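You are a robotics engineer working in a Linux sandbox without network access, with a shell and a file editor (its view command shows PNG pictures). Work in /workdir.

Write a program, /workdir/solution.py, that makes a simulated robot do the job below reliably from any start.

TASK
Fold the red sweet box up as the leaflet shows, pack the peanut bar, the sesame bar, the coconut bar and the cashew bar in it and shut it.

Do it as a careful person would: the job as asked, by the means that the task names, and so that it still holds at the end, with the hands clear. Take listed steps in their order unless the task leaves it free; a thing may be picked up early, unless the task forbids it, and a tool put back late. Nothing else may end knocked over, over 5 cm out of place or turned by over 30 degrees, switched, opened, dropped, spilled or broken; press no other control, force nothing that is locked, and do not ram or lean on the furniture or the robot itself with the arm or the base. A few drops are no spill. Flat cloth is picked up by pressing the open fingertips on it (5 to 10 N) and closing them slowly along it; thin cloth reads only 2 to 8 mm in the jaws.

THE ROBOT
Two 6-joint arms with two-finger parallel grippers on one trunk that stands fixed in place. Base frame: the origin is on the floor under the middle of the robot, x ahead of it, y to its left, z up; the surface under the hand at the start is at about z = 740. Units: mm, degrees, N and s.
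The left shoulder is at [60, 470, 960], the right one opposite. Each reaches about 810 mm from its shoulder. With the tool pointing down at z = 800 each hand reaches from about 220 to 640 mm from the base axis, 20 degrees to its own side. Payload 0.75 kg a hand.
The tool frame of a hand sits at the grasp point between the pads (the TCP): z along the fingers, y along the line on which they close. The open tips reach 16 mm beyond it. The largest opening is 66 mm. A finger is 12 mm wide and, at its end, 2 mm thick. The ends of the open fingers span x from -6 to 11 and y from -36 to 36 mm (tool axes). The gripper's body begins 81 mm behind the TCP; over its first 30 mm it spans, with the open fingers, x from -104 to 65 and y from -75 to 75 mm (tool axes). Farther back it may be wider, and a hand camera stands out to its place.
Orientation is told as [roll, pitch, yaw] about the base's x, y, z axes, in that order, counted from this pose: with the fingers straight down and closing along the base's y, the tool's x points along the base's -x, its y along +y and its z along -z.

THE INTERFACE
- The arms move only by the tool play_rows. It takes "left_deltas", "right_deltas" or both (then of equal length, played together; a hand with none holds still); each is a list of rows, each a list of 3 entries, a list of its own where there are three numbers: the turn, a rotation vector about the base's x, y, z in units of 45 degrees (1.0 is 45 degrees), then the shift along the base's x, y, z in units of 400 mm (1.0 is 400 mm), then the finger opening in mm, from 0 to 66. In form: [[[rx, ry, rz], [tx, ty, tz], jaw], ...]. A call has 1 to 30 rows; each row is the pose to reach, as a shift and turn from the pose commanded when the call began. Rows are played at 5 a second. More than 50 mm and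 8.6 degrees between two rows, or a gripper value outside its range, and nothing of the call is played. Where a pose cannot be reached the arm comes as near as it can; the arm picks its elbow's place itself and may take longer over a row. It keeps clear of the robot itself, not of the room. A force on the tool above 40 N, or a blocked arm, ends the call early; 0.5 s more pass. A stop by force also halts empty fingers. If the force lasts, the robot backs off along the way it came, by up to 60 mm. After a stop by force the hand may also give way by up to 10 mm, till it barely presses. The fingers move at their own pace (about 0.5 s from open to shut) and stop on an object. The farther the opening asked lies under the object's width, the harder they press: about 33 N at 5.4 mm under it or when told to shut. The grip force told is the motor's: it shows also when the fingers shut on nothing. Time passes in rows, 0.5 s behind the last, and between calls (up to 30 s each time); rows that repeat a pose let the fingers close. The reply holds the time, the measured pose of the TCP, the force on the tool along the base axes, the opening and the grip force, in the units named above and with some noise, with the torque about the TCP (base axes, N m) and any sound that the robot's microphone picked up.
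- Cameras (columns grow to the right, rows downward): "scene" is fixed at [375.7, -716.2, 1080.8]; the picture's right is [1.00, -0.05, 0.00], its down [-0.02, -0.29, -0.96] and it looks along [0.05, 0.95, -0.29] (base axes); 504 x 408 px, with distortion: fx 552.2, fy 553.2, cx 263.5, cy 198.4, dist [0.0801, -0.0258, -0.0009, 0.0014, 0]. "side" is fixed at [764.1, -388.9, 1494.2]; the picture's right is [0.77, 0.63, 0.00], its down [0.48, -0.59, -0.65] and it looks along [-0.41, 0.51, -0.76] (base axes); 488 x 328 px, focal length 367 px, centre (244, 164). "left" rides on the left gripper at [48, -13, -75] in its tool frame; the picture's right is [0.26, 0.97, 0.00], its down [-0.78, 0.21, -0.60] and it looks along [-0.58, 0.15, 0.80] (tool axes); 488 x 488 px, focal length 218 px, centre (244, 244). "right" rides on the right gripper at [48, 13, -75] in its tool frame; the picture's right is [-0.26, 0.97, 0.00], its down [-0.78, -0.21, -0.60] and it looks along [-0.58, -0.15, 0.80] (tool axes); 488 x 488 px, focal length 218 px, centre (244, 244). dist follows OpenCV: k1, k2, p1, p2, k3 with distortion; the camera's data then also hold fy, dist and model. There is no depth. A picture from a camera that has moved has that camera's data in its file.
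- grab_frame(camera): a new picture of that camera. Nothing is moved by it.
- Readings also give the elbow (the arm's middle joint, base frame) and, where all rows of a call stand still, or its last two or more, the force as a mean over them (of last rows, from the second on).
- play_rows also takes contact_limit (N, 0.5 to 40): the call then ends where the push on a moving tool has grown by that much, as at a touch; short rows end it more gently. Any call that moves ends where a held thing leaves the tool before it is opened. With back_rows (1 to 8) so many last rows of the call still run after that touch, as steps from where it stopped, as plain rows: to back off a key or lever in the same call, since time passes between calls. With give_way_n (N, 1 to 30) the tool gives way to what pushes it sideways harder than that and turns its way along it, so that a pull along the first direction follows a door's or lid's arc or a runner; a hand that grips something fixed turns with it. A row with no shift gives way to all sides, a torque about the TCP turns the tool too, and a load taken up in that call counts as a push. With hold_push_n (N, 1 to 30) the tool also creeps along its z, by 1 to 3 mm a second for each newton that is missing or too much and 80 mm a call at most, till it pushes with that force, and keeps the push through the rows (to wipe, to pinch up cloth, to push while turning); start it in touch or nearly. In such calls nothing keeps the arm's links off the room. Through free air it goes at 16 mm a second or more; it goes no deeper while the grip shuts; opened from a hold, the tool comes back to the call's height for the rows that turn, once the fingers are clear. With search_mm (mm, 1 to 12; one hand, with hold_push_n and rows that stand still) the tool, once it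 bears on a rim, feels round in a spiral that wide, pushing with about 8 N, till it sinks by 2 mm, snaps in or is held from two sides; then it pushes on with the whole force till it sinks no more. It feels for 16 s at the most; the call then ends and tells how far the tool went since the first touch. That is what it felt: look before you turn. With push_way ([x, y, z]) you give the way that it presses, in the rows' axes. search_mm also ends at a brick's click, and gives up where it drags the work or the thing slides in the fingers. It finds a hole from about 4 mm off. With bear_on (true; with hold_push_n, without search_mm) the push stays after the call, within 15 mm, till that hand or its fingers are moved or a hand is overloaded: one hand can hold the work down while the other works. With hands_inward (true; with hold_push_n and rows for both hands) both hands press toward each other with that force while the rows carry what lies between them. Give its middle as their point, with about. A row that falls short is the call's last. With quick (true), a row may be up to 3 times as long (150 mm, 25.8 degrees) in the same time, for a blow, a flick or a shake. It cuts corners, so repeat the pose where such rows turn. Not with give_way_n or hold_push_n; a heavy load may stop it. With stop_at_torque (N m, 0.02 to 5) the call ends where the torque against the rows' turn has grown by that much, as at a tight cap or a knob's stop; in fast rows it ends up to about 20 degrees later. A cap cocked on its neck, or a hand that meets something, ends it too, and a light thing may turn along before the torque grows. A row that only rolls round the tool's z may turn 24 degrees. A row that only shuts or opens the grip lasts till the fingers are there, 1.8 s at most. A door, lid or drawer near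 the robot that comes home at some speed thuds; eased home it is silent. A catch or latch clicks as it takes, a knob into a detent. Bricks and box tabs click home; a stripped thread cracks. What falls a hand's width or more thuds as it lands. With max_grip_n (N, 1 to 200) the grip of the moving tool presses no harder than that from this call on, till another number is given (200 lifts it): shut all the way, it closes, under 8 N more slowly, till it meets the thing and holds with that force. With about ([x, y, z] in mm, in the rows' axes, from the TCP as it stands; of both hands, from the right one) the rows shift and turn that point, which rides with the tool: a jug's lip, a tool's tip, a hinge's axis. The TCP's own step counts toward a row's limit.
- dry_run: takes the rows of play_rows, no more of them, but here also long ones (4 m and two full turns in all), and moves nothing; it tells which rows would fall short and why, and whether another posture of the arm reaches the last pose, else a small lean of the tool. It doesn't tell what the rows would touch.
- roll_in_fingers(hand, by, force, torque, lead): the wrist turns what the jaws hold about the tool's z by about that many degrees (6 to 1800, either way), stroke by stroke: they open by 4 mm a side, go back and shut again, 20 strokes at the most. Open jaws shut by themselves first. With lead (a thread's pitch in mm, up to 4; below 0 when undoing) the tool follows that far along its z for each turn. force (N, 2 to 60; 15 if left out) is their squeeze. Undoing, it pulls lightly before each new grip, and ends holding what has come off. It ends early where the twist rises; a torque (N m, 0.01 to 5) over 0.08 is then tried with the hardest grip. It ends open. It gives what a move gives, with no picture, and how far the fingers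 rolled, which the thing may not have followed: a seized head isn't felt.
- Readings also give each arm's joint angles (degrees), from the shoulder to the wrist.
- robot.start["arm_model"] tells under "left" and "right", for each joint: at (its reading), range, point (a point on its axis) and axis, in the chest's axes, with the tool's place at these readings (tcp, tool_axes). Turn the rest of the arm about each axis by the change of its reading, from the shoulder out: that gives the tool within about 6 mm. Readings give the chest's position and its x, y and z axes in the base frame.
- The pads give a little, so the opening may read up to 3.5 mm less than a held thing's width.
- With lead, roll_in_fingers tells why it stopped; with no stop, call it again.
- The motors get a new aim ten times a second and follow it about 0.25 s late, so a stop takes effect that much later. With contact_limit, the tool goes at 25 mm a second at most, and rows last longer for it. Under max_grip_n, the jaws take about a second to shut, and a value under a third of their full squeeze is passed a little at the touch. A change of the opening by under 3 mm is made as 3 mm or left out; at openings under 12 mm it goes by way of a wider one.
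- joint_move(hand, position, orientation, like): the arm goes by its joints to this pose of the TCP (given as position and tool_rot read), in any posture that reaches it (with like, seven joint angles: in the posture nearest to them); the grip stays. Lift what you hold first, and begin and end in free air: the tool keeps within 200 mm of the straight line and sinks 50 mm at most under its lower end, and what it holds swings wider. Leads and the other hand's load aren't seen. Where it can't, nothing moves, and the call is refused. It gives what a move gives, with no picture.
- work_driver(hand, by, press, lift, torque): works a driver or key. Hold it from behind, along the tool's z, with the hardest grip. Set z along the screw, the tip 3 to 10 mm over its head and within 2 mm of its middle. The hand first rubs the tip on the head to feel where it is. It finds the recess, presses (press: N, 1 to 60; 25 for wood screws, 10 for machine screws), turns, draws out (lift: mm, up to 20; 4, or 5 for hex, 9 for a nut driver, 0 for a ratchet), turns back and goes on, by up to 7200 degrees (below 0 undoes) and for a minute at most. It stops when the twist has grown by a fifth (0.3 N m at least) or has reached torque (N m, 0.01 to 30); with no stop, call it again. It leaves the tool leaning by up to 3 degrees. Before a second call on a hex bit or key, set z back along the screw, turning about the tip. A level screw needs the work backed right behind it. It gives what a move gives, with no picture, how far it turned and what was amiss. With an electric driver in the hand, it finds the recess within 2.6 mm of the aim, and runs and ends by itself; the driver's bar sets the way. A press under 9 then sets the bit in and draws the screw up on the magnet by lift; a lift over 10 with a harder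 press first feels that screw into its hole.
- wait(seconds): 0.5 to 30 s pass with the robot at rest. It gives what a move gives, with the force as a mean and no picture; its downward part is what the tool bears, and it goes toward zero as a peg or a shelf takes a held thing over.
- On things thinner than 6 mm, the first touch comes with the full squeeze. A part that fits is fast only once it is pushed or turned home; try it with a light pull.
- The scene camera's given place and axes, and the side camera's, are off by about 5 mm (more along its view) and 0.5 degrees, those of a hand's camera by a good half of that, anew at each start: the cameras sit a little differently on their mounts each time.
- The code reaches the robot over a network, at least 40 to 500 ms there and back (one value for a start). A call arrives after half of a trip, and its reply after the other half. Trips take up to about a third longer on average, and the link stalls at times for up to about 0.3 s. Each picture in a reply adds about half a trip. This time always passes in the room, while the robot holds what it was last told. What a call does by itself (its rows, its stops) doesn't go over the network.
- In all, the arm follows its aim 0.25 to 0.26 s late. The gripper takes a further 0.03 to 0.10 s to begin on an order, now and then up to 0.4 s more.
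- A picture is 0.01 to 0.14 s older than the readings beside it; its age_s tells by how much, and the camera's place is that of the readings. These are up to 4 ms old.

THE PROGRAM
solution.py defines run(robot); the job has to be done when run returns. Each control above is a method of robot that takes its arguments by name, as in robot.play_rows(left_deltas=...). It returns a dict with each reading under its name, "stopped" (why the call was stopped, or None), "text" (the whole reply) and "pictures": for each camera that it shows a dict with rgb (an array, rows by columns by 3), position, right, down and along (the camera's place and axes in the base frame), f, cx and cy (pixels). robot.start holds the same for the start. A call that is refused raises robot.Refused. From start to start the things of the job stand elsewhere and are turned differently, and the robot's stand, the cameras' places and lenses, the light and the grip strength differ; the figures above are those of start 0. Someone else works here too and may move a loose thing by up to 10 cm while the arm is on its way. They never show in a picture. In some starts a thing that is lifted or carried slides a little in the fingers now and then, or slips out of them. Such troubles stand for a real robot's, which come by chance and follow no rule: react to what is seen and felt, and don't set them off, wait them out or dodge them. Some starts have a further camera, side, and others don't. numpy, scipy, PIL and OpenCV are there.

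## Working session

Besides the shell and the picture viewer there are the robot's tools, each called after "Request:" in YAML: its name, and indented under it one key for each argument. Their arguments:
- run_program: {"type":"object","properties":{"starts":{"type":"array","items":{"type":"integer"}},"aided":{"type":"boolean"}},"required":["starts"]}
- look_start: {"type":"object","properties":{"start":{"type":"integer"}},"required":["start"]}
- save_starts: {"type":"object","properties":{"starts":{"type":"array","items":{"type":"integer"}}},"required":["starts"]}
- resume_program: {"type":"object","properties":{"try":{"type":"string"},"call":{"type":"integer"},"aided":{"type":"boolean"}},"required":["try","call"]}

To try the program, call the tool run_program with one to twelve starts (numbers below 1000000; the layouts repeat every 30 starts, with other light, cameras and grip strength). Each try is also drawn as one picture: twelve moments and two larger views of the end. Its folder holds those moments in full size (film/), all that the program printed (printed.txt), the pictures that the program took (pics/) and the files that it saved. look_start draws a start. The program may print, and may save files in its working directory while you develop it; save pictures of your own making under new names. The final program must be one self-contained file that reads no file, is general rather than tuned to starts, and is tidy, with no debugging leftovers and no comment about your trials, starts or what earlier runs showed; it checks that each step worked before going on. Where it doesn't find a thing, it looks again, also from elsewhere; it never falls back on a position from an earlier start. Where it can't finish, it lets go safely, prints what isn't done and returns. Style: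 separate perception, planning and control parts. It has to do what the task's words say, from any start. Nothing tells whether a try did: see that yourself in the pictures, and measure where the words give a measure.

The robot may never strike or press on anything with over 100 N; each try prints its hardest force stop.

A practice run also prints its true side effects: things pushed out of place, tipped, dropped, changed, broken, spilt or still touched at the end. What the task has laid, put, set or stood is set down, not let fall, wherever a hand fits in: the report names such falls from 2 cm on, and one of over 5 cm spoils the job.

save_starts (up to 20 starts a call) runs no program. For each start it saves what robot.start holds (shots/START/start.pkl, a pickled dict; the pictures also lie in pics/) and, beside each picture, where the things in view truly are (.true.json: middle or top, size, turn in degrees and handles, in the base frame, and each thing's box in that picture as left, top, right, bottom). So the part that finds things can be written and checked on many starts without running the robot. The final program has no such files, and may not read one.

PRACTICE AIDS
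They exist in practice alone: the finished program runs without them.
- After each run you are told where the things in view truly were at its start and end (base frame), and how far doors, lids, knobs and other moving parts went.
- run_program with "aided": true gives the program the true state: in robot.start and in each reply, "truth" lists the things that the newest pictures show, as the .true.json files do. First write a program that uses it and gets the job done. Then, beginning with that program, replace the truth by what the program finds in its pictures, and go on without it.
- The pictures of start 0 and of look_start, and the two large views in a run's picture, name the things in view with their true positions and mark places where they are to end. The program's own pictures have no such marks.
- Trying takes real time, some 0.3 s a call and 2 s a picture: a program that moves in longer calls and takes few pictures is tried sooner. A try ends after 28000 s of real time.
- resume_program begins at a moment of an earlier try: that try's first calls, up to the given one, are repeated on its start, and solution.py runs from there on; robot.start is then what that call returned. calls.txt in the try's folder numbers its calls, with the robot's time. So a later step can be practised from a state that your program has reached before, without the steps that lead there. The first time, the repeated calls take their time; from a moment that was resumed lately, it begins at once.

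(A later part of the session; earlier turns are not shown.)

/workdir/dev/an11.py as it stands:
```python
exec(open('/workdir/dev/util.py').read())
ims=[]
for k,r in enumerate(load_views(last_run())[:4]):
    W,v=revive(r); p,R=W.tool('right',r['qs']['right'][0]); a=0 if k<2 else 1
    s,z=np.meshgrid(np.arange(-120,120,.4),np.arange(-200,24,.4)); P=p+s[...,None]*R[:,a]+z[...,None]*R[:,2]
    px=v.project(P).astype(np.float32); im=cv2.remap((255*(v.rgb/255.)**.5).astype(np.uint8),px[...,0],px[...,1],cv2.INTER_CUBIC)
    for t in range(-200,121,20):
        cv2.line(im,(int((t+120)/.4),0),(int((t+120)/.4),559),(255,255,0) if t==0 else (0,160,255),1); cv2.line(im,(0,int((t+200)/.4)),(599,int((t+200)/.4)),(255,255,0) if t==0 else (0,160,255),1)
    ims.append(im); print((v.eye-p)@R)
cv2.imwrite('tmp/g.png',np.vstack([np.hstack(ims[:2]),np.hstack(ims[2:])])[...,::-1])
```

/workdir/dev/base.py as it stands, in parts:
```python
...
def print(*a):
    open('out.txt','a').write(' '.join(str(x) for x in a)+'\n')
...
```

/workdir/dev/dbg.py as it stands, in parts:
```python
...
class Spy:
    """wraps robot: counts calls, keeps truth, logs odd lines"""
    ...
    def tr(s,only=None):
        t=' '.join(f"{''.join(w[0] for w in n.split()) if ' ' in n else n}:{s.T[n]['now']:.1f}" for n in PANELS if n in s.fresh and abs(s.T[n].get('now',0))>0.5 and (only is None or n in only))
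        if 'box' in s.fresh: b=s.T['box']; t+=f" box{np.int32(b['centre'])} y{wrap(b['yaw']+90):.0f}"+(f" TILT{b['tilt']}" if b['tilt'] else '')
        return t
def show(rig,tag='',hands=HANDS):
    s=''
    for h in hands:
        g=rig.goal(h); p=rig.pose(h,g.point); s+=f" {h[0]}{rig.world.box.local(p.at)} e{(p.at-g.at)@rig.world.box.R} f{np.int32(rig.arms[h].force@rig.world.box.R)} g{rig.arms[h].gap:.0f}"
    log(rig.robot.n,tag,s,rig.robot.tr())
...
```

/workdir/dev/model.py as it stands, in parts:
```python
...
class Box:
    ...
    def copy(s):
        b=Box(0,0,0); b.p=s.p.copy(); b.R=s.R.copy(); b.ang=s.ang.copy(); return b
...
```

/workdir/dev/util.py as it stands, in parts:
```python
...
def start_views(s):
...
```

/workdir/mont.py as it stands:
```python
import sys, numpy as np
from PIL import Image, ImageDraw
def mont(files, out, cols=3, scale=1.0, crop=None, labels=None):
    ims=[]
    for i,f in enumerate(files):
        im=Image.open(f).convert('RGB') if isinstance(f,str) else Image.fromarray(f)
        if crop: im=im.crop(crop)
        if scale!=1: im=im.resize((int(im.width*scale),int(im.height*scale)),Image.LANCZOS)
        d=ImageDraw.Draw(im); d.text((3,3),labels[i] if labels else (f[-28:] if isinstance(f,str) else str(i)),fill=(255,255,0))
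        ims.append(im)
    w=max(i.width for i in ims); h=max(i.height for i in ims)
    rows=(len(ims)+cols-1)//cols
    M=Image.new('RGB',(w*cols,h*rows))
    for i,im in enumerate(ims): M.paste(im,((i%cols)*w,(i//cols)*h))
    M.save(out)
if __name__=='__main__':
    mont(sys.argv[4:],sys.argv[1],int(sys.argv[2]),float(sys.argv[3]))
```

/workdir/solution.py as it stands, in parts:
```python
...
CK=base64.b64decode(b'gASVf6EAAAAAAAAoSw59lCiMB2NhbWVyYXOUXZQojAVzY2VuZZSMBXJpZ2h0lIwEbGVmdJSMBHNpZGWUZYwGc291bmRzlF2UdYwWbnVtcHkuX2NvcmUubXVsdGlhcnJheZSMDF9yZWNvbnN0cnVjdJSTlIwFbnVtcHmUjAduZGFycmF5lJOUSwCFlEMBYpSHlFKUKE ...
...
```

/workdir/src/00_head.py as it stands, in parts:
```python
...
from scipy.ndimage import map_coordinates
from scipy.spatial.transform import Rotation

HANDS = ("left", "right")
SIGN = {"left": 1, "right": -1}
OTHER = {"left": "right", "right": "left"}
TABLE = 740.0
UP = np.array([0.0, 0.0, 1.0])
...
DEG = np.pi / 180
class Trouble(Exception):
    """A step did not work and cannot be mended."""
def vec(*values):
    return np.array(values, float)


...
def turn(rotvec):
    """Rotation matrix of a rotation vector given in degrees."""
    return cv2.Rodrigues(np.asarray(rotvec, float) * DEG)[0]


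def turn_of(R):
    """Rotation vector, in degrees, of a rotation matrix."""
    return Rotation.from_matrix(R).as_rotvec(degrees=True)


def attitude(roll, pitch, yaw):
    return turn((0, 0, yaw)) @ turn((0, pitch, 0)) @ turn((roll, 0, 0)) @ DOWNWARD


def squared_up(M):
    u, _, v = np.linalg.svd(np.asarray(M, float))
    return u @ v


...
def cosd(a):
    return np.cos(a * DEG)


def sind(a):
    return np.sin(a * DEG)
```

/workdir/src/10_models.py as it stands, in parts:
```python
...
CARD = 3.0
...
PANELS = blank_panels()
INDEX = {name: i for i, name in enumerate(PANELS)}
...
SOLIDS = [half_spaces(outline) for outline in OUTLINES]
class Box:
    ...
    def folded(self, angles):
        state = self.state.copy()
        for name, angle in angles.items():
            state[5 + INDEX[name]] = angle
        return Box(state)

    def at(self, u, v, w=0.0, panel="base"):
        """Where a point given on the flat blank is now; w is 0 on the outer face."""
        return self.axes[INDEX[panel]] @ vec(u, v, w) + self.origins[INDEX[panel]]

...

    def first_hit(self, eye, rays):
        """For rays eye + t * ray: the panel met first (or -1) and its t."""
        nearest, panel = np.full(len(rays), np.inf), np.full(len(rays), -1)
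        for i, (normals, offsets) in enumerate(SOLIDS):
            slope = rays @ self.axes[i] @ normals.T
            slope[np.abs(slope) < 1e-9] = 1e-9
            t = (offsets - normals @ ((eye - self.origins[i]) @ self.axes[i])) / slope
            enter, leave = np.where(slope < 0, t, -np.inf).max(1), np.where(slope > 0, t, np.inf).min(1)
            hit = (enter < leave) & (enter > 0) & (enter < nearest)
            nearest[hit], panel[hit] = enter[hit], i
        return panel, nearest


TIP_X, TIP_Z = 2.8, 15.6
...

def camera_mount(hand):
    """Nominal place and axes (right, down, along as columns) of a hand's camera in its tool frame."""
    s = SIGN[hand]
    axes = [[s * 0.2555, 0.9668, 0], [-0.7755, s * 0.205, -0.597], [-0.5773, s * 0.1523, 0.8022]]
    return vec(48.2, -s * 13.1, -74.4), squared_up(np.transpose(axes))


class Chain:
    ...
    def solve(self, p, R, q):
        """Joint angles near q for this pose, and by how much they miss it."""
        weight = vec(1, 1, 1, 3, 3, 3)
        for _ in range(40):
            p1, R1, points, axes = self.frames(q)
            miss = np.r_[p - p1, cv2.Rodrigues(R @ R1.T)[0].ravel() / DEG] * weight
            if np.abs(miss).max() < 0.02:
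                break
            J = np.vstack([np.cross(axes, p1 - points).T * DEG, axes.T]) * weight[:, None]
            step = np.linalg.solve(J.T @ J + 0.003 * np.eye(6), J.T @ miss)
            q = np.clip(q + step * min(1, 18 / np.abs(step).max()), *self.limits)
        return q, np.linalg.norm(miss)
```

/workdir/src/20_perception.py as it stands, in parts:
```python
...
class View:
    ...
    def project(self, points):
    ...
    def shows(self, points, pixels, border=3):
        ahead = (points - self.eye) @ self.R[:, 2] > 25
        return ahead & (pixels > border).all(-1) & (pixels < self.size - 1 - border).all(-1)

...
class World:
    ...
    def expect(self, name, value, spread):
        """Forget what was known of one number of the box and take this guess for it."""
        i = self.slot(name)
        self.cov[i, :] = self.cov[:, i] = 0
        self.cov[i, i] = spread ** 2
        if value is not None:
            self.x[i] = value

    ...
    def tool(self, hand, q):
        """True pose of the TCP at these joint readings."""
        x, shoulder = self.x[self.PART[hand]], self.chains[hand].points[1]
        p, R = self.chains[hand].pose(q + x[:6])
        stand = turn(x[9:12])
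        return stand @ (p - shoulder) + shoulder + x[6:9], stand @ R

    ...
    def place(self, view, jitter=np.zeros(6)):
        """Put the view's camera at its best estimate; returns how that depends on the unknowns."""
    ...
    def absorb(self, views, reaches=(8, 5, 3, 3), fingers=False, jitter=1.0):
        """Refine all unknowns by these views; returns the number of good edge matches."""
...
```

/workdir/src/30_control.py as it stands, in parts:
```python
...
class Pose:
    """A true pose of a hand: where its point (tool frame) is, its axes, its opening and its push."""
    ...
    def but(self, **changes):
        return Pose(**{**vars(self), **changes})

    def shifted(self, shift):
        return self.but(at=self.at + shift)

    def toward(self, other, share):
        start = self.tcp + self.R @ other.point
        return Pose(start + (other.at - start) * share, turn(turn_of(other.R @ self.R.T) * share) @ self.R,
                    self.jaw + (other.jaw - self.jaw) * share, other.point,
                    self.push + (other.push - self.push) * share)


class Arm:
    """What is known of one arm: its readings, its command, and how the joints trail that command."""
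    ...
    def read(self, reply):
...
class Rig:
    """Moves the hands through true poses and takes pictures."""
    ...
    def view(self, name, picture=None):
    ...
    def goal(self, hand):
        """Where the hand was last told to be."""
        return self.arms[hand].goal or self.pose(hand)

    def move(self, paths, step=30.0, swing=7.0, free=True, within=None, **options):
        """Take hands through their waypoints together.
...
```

Request:
resume_program:
  try: "runs/007_start2"
  call: 14

```text
start 2: the program ran to its end; ended at 39 s after 10 calls; force stops 0; side effects: none; picture: runs/017_start2/film.png
truly, at the start (base frame, mm): red sweet box middle [380.0, -21.0, 741.0], turned -91.0 degrees; peanut bar middle [338.0, 253.0, 748.0], turned -105.0 degrees; red sweet box inside top [381.0, -21.0, 743.0], turned -91.0 degrees; sesame bar middle [489.0, 209.0, 748.0], turned 85.0 degrees; coconut bar middle [281.0, -263.0, 748.0], turned 62.0 degrees; cashew bar middle [376.0, -287.0, 748.0], turned 52.0 degrees; red sweet box right side middle [377.0, -144.0, 741.0], turned to 0.0 degrees (shut 90.0, open 0.0); red sweet box right back ear middle [459.0, -145.0, 741.0], turned to 0.0 degrees (shut 90.0, open 0.0); red sweet box right front ear middle [292.0, -141.0, 741.0], turned to -0.0 degrees (shut 90.0, open 0.0); red sweet box back wall middle [463.0, -24.0, 741.0], turned to -0.0 degrees (shut 90.0, open 0.0); red sweet box right lid wing middle [541.0, -138.0, 741.0], turned to 0.0 degrees (shut 90.0, open 0.0); red sweet box front wall middle [296.0, -19.0, 741.0], turned to -0.0 degrees (shut 90.0, open 0.0); red sweet box wall top middle [273.0, -19.0, 741.0], turned to -0.0 degrees (shut 90.0, open 0.0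); red sweet box inner wall middle [249.0, -18.0, 741.0], turned to 0.0 degrees (shut 90.0, open 0.0); red sweet box lid middle [541.0, -26.0, 741.0], turned to -0.0 degrees (shut 90.0, open 0.0); red sweet box left front ear middle [298.0, 103.0, 741.0], turned to -0.0 degrees (shut 90.0, open 0.0)
truly, at the end (base frame, mm): red sweet box middle [381.0, -24.0, 742.0], turned -91.0 degrees; peanut bar middle [338.0, 253.0, 748.0], turned -105.0 degrees; red sweet box inside top [383.0, -24.0, 743.0], turned -91.0 degrees; sesame bar middle [489.0, 209.0, 748.0], turned 85.0 degrees; coconut bar middle [281.0, -263.0, 748.0], turned 62.0 degrees; cashew bar middle [376.0, -287.0, 748.0], turned 52.0 degrees; red sweet box right side middle [378.0, -146.0, 742.0], turned to 0.0 degrees (shut 90.0, open 0.0); red sweet box right back ear middle [461.0, -147.0, 742.0], turned to 0.0 degrees (shut 90.0, open 0.0); red sweet box right front ear middle [293.0, -143.0, 742.0], turned to 0.0 degrees (shut 90.0, open 0.0); red sweet box back wall middle [464.0, -26.0, 741.0], turned to -0.0 degrees (shut 90.0, open 0.0); red sweet box front wall middle [298.0, -22.0, 742.0], turned to 0.0 degrees (shut 90.0, open 0.0); red sweet box left side middle [384.0, 99.0, 742.0], turned to 0.0 degrees (shut 90.0, open 0.0); red sweet box wall top middle [274.0, -21.0, 742.0], turned to -0.0 degrees (shut 90.0, open 0.0); red sweet box left back ear middle [467.0, 96.0, 742.0], turned to 0.0 degrees (shut 90.0, open 0.0); red sweet box left front ear middle [299.0, 100.0, 742.0], turned to 0.0 degrees (shut 90.0, open 0.0); red sweet box inner wall middle [251.0, -20.0, 742.0], turned to -0.0 degrees (shut 90.0, open 0.0)
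truly, parts that move: red sweet box right side turns from 90 (shut) to 0 (open) degrees: 0 at the start, 0 to 0 on the way, 0 at the end; red sweet box right back ear turns from 90 (shut) to 0 (open) degrees: 0 at the start, 0 to 0 on the way, 0 at the end; red sweet box right front ear turns from 90 (shut) to 0 (open) degrees: -0 at the start, -0 to -0 on the way, 0 at the end; red sweet box back wall turns from 90 (shut) to 0 (open) degrees: -0 at the start, -0 to -0 on the way, -0 at the end; red sweet box right lid wing turns from 90 (shut) to 0 (open) degrees: 0 at the start, 0 to 0 on the way, 0 at the end; red sweet box front wall turns from 90 (shut) to 0 (open) degrees: -0 at the start, -0 to -0 on the way, 0 at the end; red sweet box wall top turns from 90 (shut) to 0 (open) degrees: -0 at the start, -0 to -0 on the way, -0 at the end; red sweet box inner wall turns from 90 (shut) to 0 (open) degrees: 0 at the start, 0 to 0 on the way, -0 at the end
```

```bash
cd /workdir && d=$(ls -d runs/*|tail -1); cat $d/out.txt | cut -c1-220; python3 dev/an11.py
```

```text
18 0  l[  2.8  73.2 142.5] e[1.1 0.7 2.5] f[ 2 -3 -1] g66 r[ 12.3 -82.3  92.5] e[ 6.7 -4.9  2.5] f[-6 -8  0] g66 
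20 0  l[  2.7  73.2 142.6] e[1.  0.7 2.6] f[ 2 -2 -2] g66 r[  7.8 -77.3  89.6] e[ 2.2  0.1 -0.4] f[1 0 0] g0 
22 90  l[  2.5  73.3 142.7] e[0.8 0.8 2.7] f[ 2 -2 -1] g66 r[  2.8 -80.1  85.8] e[-2.8 -2.6 -4.2] f[-4 -4 -2] g0 
24 90  l[  2.5  73.4 142.8] e[0.7 0.9 2.8] f[ 2 -1  0] g66 r[  5.2 -79.   87.1] e[-0.4 -1.6 -2.9] f[-1  0 -2] g66 
[ 21.47 245.26 -81.08]
[ 17.58 242.32 -78.56]
[-242.52   11.14  -81.68]
[-241.56   13.12  -80.34]
```

View /workdir/tmp/g.png

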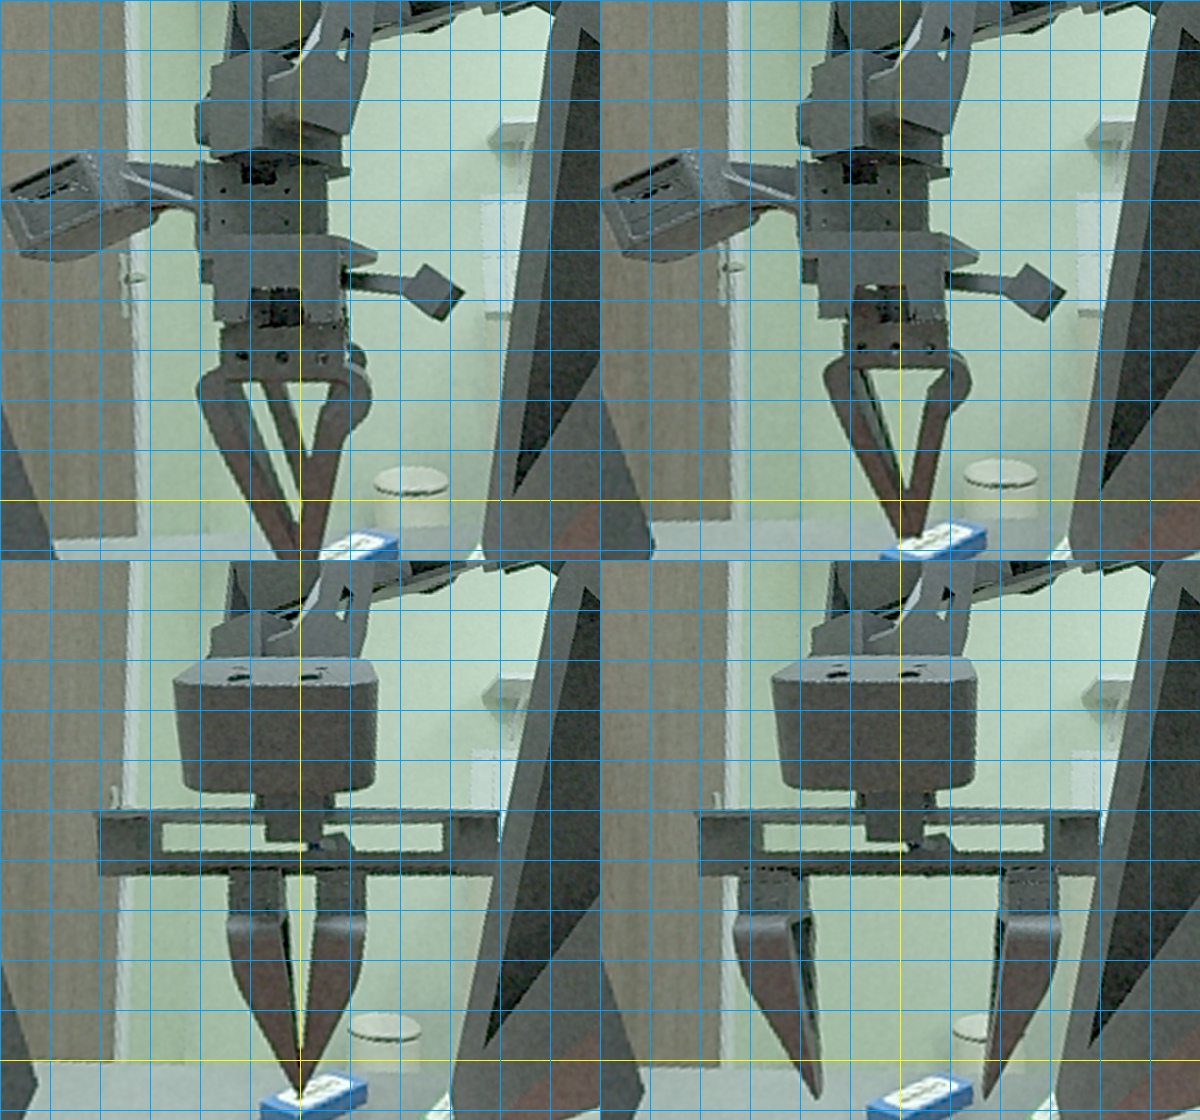

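```bash
cd /workdir && rm -f tmp/*.png && cat > dev/an12.py <<'E'
exec(open('/workdir/dev/util.py').read())
ims=[]; c=3.6
for s in range(30):
    d,ch,vs,T=start_views(s); v=[v for v in vs if v.name=='side'][0]
    y,x=np.meshgrid(np.arange(520,-520,-c),np.arange(820,60,-c)); P=np.stack([x,y,0*x+740],-1)
    px=v.project(P).astype(np.float32); im=cv2.remap((255*(v.rgb/255.)**.7).astype(np.uint8),px[...,0],px[...,1],cv2.INTER_LINEAR)
    for X in (200,400,600): cv2.line(im,(0,int((820-X)/c)),(8,int((820-X)/c)),(255,255,0),1); cv2.line(im,(140,int((820-X)/c)),(148,int((820-X)/c)),(255,255,0),1)
    cv2.putText(im,str(s),(3,14),0,.5,(255,255,0),1); ims.append(im)
    if s==0: print(list(T))
cv2.imwrite('tmp/g.png',np.vstack([np.hstack(ims[i:i+5]) for i in range(0,30,5)])[...,::-1])
E
python3 dev/an12.py
```

```text
['red sweet box', 'peanut bar', 'red sweet box inside', 'sesame bar', 'coconut bar', 'cashew bar', 'red sweet box right front ear', 'red sweet box right side', 'red sweet box wall top', 'red sweet box front wall', 'red sweet box inner wall', 'red sweet box right back ear', 'red sweet box left side', 'red sweet box left back ear', 'red sweet box left front ear', 'red sweet box back wall']
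```

View /workdir/tmp/g.png

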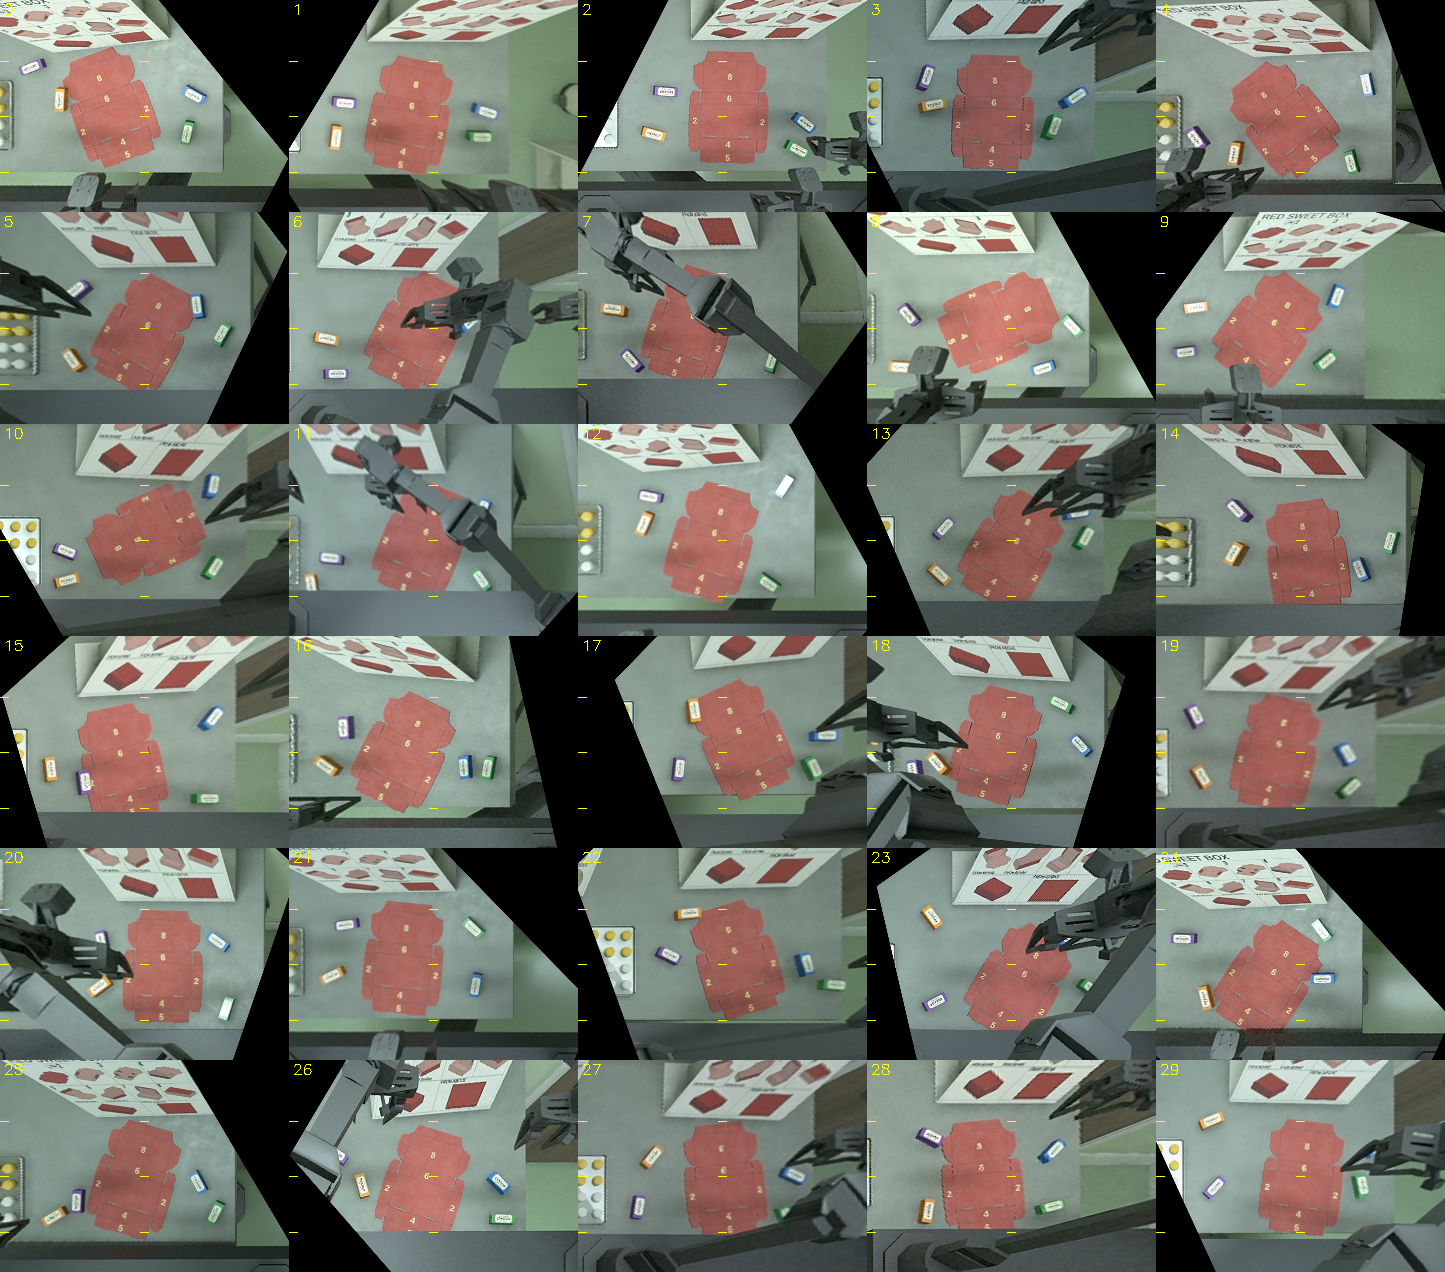

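```bash
cd /workdir && rm -f tmp/*.png && cat > dev/an13.py <<'E'
exec(open('/workdir/dev/util.py').read())
ims=[]
for s,n in ((2,'scene'),(0,'scene'),(12,'side'),(21,'side'),(16,'scene'),(3,'side')):
    d,ch,vs,T=start_views(s); v=[v for v in vs if v.name==n][0]; im=cv2.resize((255*(v.rgb/255.)**.55).astype(np.uint8),None,fx=1.0,fy=1.0)
    print(s,v.eye)
    for (x,z),col in (((150,833),(255,255,0)),((200,740),(0,255,255)),((110,800),(255,0,255))):
        P=np.array([(x,y,z) for y in range(-600,600,25)],float); px=v.project(P)
        for p in px[v.shows(P,px)]: cv2.circle(im,(int(p[0]),int(p[1])),1,col,-1)
    o=np.zeros((410,510,3),np.uint8); im=im[:410,:510]; o[:im.shape[0],:im.shape[1]]=im; ims.append(o)
cv2.imwrite('tmp/g.png',np.vstack([np.hstack(ims[i:i+3]) for i in (0,3)])[...,::-1])
E
python3 dev/an13.py
```

```text
2 [ 112.9  774.  1091.3]
0 [ 375.7 -716.2 1080.8]
12 [ 705.6 -458.  1553.8]
21 [ 763.8 -335.2 1517.9]
16 [ 230.5 1201.1 1167. ]
3 [  14.  1011.  1466.6]
```

View /workdir/tmp/g.png

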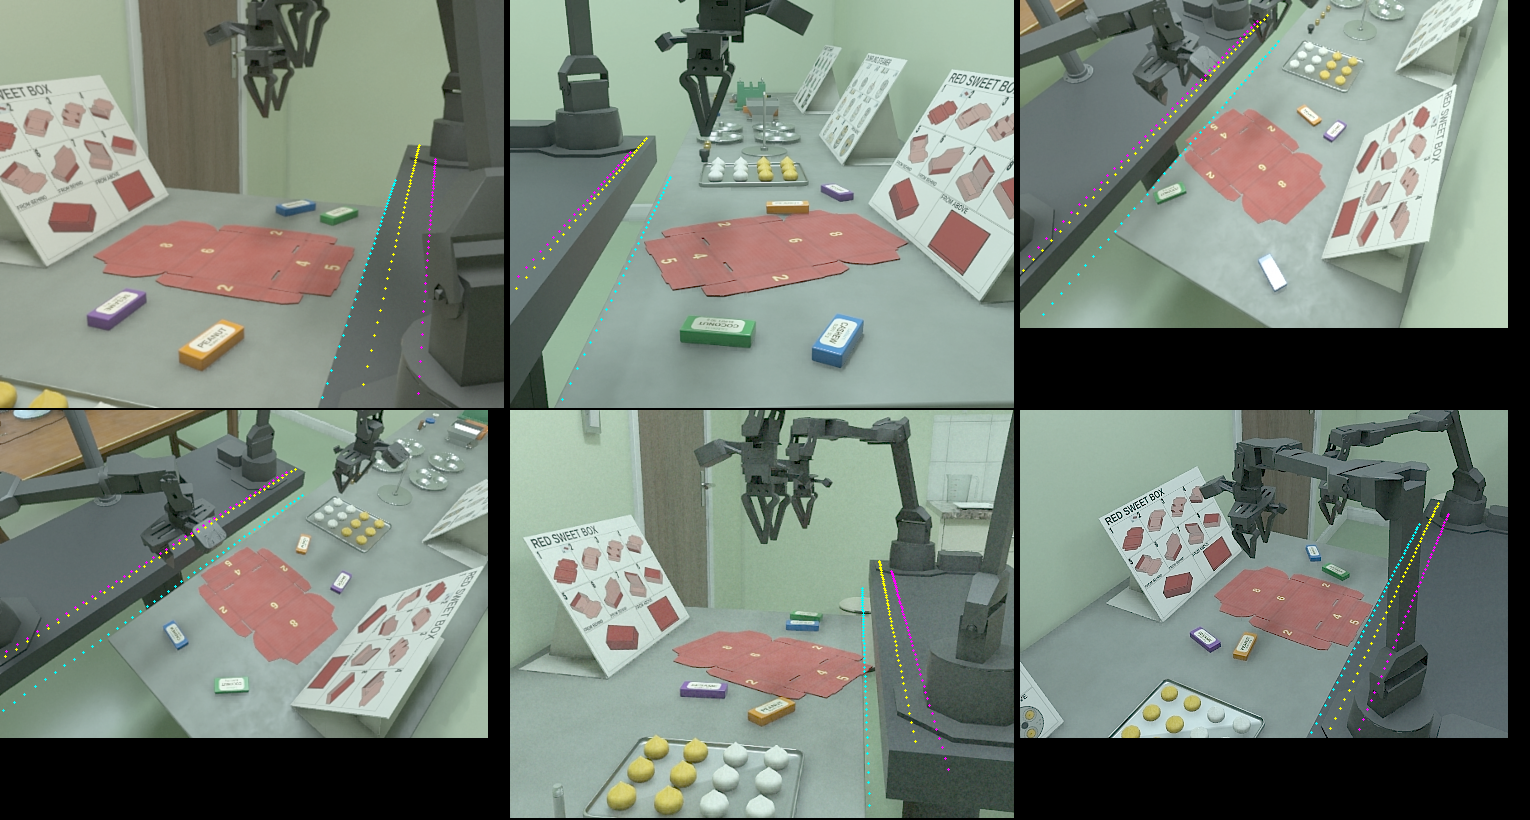

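```bash
cd /workdir && python3 - <<'E'
s=open('src/10_models.py').read()
s=s.replace('''    def first_hit(self, eye, rays):''','''    def distances(self, points):
        """For each panel, roughly how near the nearest of these points comes to it."""
        return vec(*[((points - t) @ R @ normals.T - offsets).max(1).min()
                     for R, t, (normals, offsets) in zip(self.axes, self.origins, SOLIDS)])

    def first_hit(self, eye, rays):''')
s=s.replace('''def camera_mount(hand):''','''def shell(*sections, step=9.0):
    """Points on a solid given by its cross-sections (z, x from, x to, y from, y to)."""
    def spaced(a, b, length):
        return np.linspace(a, b, 2 + int(length / step))

    points = []
    for a, b in zip(sections, sections[1:]):
        for z, x0, x1, y0, y1 in spaced(a, b, abs(b[0] - a[0])):
            points += [(x, y, z) for x in spaced(x0, x1, x1 - x0) for y in spaced(y0, y1, y1 - y0)
                       if x in (x0, x1) or y in (y0, y1) or z in (sections[0][0], sections[-1][0])]
    return np.array(points)


FINGER = shell((TIP_Z, -2.3, 7.9, 0, 2.4), (-25, -21, 19, 3.3, 19), (-48, -31, 28, 5, 25), (-81, -24, 20, 6, 27), step=5)
GRIPPER = np.vstack([shell((z0, *section), (z1, *section), step=12) for z0, z1, *section in (
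    (-77, -105, -33, 22, -75, 75), (-72, -97, 22, 65, -28, 28), (-98, -140, -105, -38, -25, 25),
    (-105, -225, -40, 28, -36, 36))])
STAND_FRONT, STAND_TOP = 178.0, 833.0


def hand_points(jaw):
    """Points all over a hand with this opening, in its tool frame."""
    finger = FINGER + vec(0, jaw / 2, 0)
    return np.vstack([finger, finger * vec(1, -1, 1), GRIPPER])


def camera_mount(hand):''')
s=s.replace('''        return q, np.linalg.norm(miss)
''','''        return q, np.linalg.norm(miss)
''')
open('src/10_models.py','w').write(s)
s=open('src/00_head.py').read()
s=s.replace('from scipy.spatial.transform','from scipy.spatial import cKDTree\nfrom scipy.spatial.transform')
s=s.replace('''def squared_up(M):''','''def leaning(tilt, toward, yaw=0.0):
    """Axes of a hand that points down at this yaw and then leans its wrist towards a compass angle."""
    return turn(tilt * vec(-sind(toward), cosd(toward), 0)) @ attitude(0, 0, yaw)


def squared_up(M):''')
open('src/00_head.py','w').write(s)
s=open('src/30_control.py').read()
s=s.replace('''    def toward(self, other, share):''','''    def backed(self, distance):
        return self.but(at=self.at - distance * self.R[:, 2], push=(0, 0, 0))

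    def outline(self):
        return hand_points(self.jaw) @ self.R.T + self.tcp

    def toward(self, other, share):''')
open('src/30_control.py','w').write(s)
E
cat > src/40_planning.py <<'E'
# ====================================================================== planning

def posture(world, hand, pose):
    """Joint readings for a pose with the wrist bent the usual way, or None if it is out of reach."""
    offset = pose.tcp - 200 * pose.R[:, 2] - world.chains[hand].points[1]
    waist = -SIGN[hand] * np.arctan2(offset[1], offset[0]) / DEG
    for forearm in (0, 70, -70):
        for roll in (0, 120, -120):
            q, miss = world.joints(hand, pose.tcp, pose.R, vec(waist, 30, 85, forearm, 60, roll))
            if miss < 1 and q[4] > 5 and abs(q[3]) < 150:
                return q
    return None


def clearance(world, pose, others):
    """How near a hand in this pose comes to the table, the stand, the box and a cloud of other points."""
    points = pose.outline()
    stand = np.maximum(points[:, 0] - STAND_FRONT, points[:, 2] - STAND_TOP).min()
    return min(points[:, 2].min() - TABLE, stand, world.box.distances(points).min(),
               others.query(points, distance_upper_bound=60)[0].min() - 10)


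def route(world, hand, start, end, others):
    """Waypoints that keep clear of everything: up as far as needed, across by the joints, and down."""
    others, best = cKDTree(others), (-np.inf, None)
    needed = min(14, clearance(world, start, others) - 2, clearance(world, end, others) - 2)
    for height, aside in ((0, 0), (70, 0), (110, 0), (110, 90), (160, 0), (160, 120), (230, 0), (230, 150)):
        stops = [p.shifted(max(0, TABLE + height - p.at[2]) * UP) for p in (start, end)]
        if aside:
            stops.insert(1, stops[0].toward(stops[1], 0.5).shifted(vec(0, SIGN[hand] * aside, 0)))
        joints = [posture(world, hand, p) for p in stops]
        if any(q is None for q in joints):
            continue
        if aside:
            joints[1][5] = (joints[0][5] + joints[2][5]) / 2
        way = [stops[0]]
        for a, b in zip(joints, joints[1:]):
            for q in np.linspace(a, b, 2 + int(np.max(np.abs(b - a) * vec(2, 2, 2, 1, 1, 1)) / 13))[1:]:
                p, R = world.tool(hand, q)
                way.append(Pose(p + R @ end.point, R, end.jaw, end.point))
        checked = way + [start.toward(way[0], 0.5), end.toward(way[-1], 0.5)]
        room = min(clearance(world, p, others) for p in checked)
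        if room >= needed:
            return way + [end]
        if room > best[0]:
            best = room, way + [end]
    if best[0] < 0:
        raise Trouble(f"the {hand} hand finds no free way to {np.round(end.at)}")
    return best[1]


def on_panel(box, panel, u, v, w, R, **details):
    """A pose that rides on a panel; its place and axes are given as the blank lies flat."""
    return Pose(box.at(u, v, w, panel), box.axes[INDEX[panel]] @ R, **details)


def pad(side, jaw):
    """The inner corner of the fingertip on this side (+1 or -1) of the tool's y."""
    return vec(TIP_X, side * jaw / 2, TIP_Z)


def angles(start, end, step=8.0):
    return np.linspace(start, end, 2 + int(abs(end - start) / step))[1:]
E
cat > src/50_skills.py <<'E'
# ======================================================================== skills

class Skills:
    """Single actions of the hands on the box."""

    def __init__(self, rig):
        self.rig, self.world = rig, rig.world

    @property
    def box(self):
        return self.world.box

    def go(self, hand, pose, back=30.0, within=1.0):
        """Through free air to a pose, the last stretch along the fingers."""
        rig = self.rig
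        way = route(self.world, hand, rig.goal(hand), pose.backed(back), rig.goal(OTHER[hand]).outline())
        if not rig.move({hand: way + [pose.backed(min(back, 8)), pose]}, step=40, swing=8, within=within):
            raise Trouble(f"the {hand} hand was stopped on its way")

    def leave(self, hand, jaw=None, back=30.0):
        """Stop pushing, open if asked, and draw back along the fingers."""
        here = self.rig.goal(hand).but(push=(0, 0, 0))
        here = here.but(jaw=here.jaw if jaw is None else jaw)
        self.rig.move({hand: [here] * (1 if jaw is None else 3) + [here.backed(back)]}, step=15)

    def press(self, hand, u, v, force=15.0, toward=None, tilt=38.0, yaw=0.0):
        """Hold the card down on the table with the shut fingertips."""
        toward = SIGN[hand] * 90 if toward is None else toward
        touch = on_panel(self.box, "base", u, v, CARD + 1, leaning(tilt, toward, yaw))
        self.go(hand, touch.shifted(6 * UP), within=2)
        self.rig.move({hand: [touch, touch.but(push=-force * UP)]}, step=4, free=False)

    def pinch(self, hand, grip, opening=26.0):
        self.go(hand, grip.but(jaw=opening), back=35)
        self.rig.move({hand: [grip] * 3}, free=False)

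    def swing(self, hand, panel, place, to):
        """Pinch a panel at place(box), turn it about its crease and let it spring back."""
        box = self.box
        self.pinch(hand, place(box))
        self.rig.move({hand: [place(box.folded({panel: a})) for a in angles(box[panel], to)]}, step=8, free=False)
        self.note(panel)
        self.leave(hand, jaw=34)

    def note(self, tag):
        pass

    def raise_sides(self, to):
        """Squeeze the blank between its side edges and roll both sides up off the table."""
        def grips(reach, angle, tilt, force):
            box, poses = self.box, {}
            for hand, s in SIGN.items():
                inward = vec(0, -s * cosd(angle), -sind(angle))
                lift = vec(0, -s * sind(angle), cosd(angle)) * min(4.5, angle / 4) * (force > 0)
                poses[hand] = Pose(box.at(0, s * 101.5, 0.8) - box.R @ inward * reach, box.R @ leaning(tilt, s * 90),
                                   66, pad(s, 66), box.R @ (inward * force + lift))
            return poses

        def through(*stages, **options):
            poses = [grips(*stage) for stage in stages]
            return self.rig.move({hand: [p[hand] for p in poses] for hand in HANDS}, **options)

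        for hand, pose in grips(50, 0, 4, 0).items():
            self.go(hand, pose.shifted(8 * UP))
        self.look(HANDS)
        through((44, 0, 4, 0), step=3, within=0.6)
        self.note("near")
        through((41, 0, 2, 0), (41, 0, 0, 16), step=4, free=False)
        self.note("squeezed")
        for stage in ((41, 8, -4, 16), (41, 16, -8, 16), (41, 25, -6, 14), (41, 35, 0, 11), (41, 45, 5, 9), (41, to, 10, 8)):
            through(stage, step=3, free=False)
            self.note(stage)
        through((41, to, 10, 0), (60, to - 10, 10, 0), step=8)
E
cat >> dev/dbg.py <<'E'
_play=Rig._play
def _checked_play(rig,rows,free,options):
    W=rig.world; B=W.box; msg=''
    for h,ps in rows.items():
        q=rig.arms[h].q; worst={}; q4=999; o=OTHER[h]
        for k,p in enumerate(ps):
            q,miss=W.joints(h,p.tcp,p.R,q); q4=min(q4,abs(q[4])); P=p.outline()
            if k%2 and k!=len(ps)-1: continue
            d={'stand':np.maximum(P[:,0]-STAND_FRONT,P[:,2]-STAND_TOP).min()-10,'table':P[-len(GRIPPER):,2].min()-TABLE-22,'hand':cKDTree((rows[o][k] if o in rows else rig.goal(o)).outline()).query(P,distance_upper_bound=80)[0].min()-25,'leaflet':(605+0.55*(P[:,2]-TABLE)-P[:,0]).min()-5}
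            if free and k>2: d.update({n:x+1.4 for n,x in zip(PANELS,B.distances(P))})
            for n,x in d.items(): worst[n]=min(worst.get(n,1e9),x)
            worst['limit']=min(worst.get('limit',1e9),np.minimum(q-W.chains[h].limits[0],W.chains[h].limits[1]-q).min()-6)
        bad={n:round(float(x)) for n,x in worst.items() if x<0}
        if q4<15: bad['q4']=round(q4)
        if bad: msg+=f' {h} {bad}'
    if msg: log('   ? call',rig.robot.n+1,msg)
    return _play(rig,rows,free,options)
Rig._play=_checked_play
def _note(S,tag): show(S.rig,str(tag))
Skills.note=_note
def _look(S,cams=('side',),expect={}):
    rig=S.rig; W=rig.world
    for n,a in expect.items(): W.expect(n,a,1)
    if getattr(rig.robot.r,'fake',0): return
    vs=[rig.view(c) for c in cams]
    for n in PANELS:
        if n!='base' and n in rig.robot.fresh: W.expect(n,rig.robot.T[n]['now'],0.3)
    for n,sp in (('x',4),('y',4),('yaw',1.5)): W.expect(n,None,sp)
    g=W.absorb(vs,(14,8,5,3,3)); log(rig.robot.n,'look',cams,g,W.box.state[[0,1,5]],rig.robot.tr())
Skills.look=_look
E
cat > dev/fake.py <<'E'
"""python3 dev/fake.py experiment.py x y yaw : kinematics only"""
exec(open('/workdir/dev/util.py').read())
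exec(open('/workdir/dev/dbg.py').read())
def log(*a): print(*[f'{x:.1f}' if isinstance(x,float) else x for x in a])
Rig.call=_call; Skills.note=lambda S,t: print('  -',t,*[f"{h[0]}{np.int32(S.rig.arms[h].q)}" for h in HANDS])
Arm.learn=lambda *a:None; Arm.sag=lambda s:np.zeros(6); Arm.FRICTION=np.zeros(6); Arm.STIFFNESS=np.ones(6)*1e9; Arm.read=lambda s,r:None; Arm.gap=66
class Fake:
    fake=1; Refused=RuntimeError
    def __init__(s): s.start=start_views(2)[0]; s.rows=0
    def play_rows(s,**a):
        for h in HANDS:
            if h+'_deltas' in a:
                A=s.rig.arms[h]; D=a[h+'_deltas']; s.rows+=len(D); R0=turn(-45*vec(*D[-1][0]))@A.command[1]; p0=A.command[0]-400*vec(*D[-1][1]); pp,Rp=p0,R0
                for r,t,j in D:
                    p,R=p0+400*vec(*t),turn(45*vec(*r))@R0; A.q=A.chain.solve(p,R,A.q)[0]
                    if np.linalg.norm(p-pp)>48 or np.linalg.norm(turn_of(R@Rp.T))>8.4: print('   LONG ROW')
                    pp,Rp=p,R
                A.gap=D[-1][2]
        return dict(stopped=None,text='')
    def wait(s,**a): return dict(stopped=None,text='')
_init=Arm.__init__
def init(s,hand,chain,reply): s.q=chain.at.copy(); s.force=np.zeros(3); _init(s,hand,chain,reply)
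Arm.__init__=init
F=Fake(); rig=F.rig=Rig(Spy(F)); CK=None
for n,v in zip(('x','y','yaw'),sys.argv[2:]): rig.world.expect(n,float(v),1)
checkpoint=lambda *a:None; calibrate=lambda *a:None
exec(open(sys.argv[1]).read()); t=time.time(); experiment(rig); print('calls',rig.robot.n,'rows',F.rows,'cpu %.0f'%(time.time()-t))
E
cat > dev/x11.py <<'E'
def side_grip(s):
    return lambda box: on_panel(box,HANDS[s<0]+' side',0,s*118,1.5,leaning(90,s*90))
def ear_grip(name,s,e):
    return lambda box: on_panel(box,name,e*86,s*127,1.5,leaning(90,s*90))
def experiment(rig):
    S=Skills(rig)
    rig.move({'left':rig.goal('left').shifted(30*UP)})
    S.raise_sides(62); S.look(HANDS+('side',),{'left side':45,'right side':45}); checkpoint(rig,'raised')
    for h,s in SIGN.items():
        S.press(OTHER[h],0,-s*30); S.swing(h,h+' side',side_grip(s),110); S.look((h,'side'),{h+' side':90}); S.leave(OTHER[h],back=50)
    checkpoint(rig,'sides')
    for h,s in SIGN.items():
        S.press(OTHER[h],0,-s*30)
        for e,n in ((-1,' front ear'),(1,' back ear')):
            S.swing(h,h+n,ear_grip(h+n,s,e),107); S.look((h,'side'),{h+n:90})
        S.leave(OTHER[h],back=50)
    checkpoint(rig,'ears')
E
python3 dev/fake.py dev/x11.py 380 -22 0
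```

```text
  !call 1 stopped None ['']
  !call 2 stopped None ['']
  !call 3 stopped None ['']
  !call 4 stopped None ['']
  - near l[48 42 84  3 49 46] r[44 38 93  4 45 41]
  !call 5 stopped None ['']
  - squeezed l[49 45 79  0 54 49] r[46 40 90  0 49 46]
  !call 6 stopped None ['']
  - (41, 8, -4, 16) l[50 46 75 -2 60 52] r[47 41 86 -3 54 49]
  !call 7 stopped None ['']
  - (41, 16, -8, 16) l[52 49 71 -5 66 54] r[48 43 82 -6 60 52]
  !call 8 stopped None ['']
  - (41, 25, -6, 14) l[51 47 72 -4 64 53] r[48 41 84 -4 58 50]
  !call 9 stopped None ['']
  - (41, 35, 0, 11) l[50 43 77  0 58 50] r[46 38 88  0 53 46]
  !call 10 stopped None ['']
  - (41, 45, 5, 9) l[49 40 81  4 54 46] r[45 35 91  4 49 42]
  !call 11 stopped None ['']
  - (41, 62, 10, 8) l[48 38 83  8 50 43] r[44 33 93  9 46 38]
  !call 12 stopped None ['']
  !call 13 stopped None ['']
  !call 14 stopped None ['']
  !call 15 stopped None ['']
  !call 16 stopped None ['']
   ? call 17  left {'hand': -3}
  !call 17 stopped None ['']
  - left side l[ 55  59  50 -11  86  57] r[ 41  41  99  68  29 -17]
   ? call 18  left {'hand': -20}
  !call 18 stopped None ['']
   ? call 19  right {'hand': -20}
  !call 19 stopped None ['']
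  !call 20 stopped None ['']
  !call 21 stopped None ['']
  !call 22 stopped None ['']
  !call 23 stopped None ['']
   ? call 24  right {'hand': -3}
  !call 24 stopped None ['']
  - right side l[45 44 91 62 29 -6] r[ 52  51  67 -12  78  57]
   ? call 25  right {'hand': -20}
  !call 25 stopped None ['']
   ? call 26  left {'hand': -20}
  !call 26 stopped None ['']
  !call 27 stopped None ['']
  !call 28 stopped None ['']
  !call 29 stopped None ['']
  !call 30 stopped None ['']
  !call 31 stopped None ['']
  - left front ear l[ 57  41  82   0  56 163] r[ 41  41  99  68  29 -17]
  !call 32 stopped None ['']
  !call 33 stopped None ['']
  !call 34 stopped None ['']
   ? call 35  left {'hand': -18}
  !call 35 stopped None ['']
  - left back ear l[ 48  54  56   0  69 -58] r[ 41  41  99  68  29 -17]
   ? call 36  left {'hand': -17}
  !call 36 stopped None ['']
  !call 37 stopped None ['']
  !call 38 stopped None ['']
  !call 39 stopped None ['']
  !call 40 stopped None ['']
  !call 41 stopped None ['']
  !call 42 stopped None ['']
  - right front ear l[45 44 91 62 29 -6] r[ 54  35  93   0  51 160]
  !call 43 stopped None ['']
  !call 44 stopped None ['']
  !call 45 stopped None ['']
   ? call 46  right {'hand': -18}
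  !call 46 stopped None ['']
  - right back ear l[45 44 91 62 29 -6] r[ 45  47  70   0  62 -61]
   ? call 47  right {'hand': -17}
  !call 47 stopped None ['']
  !call 48 stopped None ['']
calls 48 rows 573 cpu 2
```

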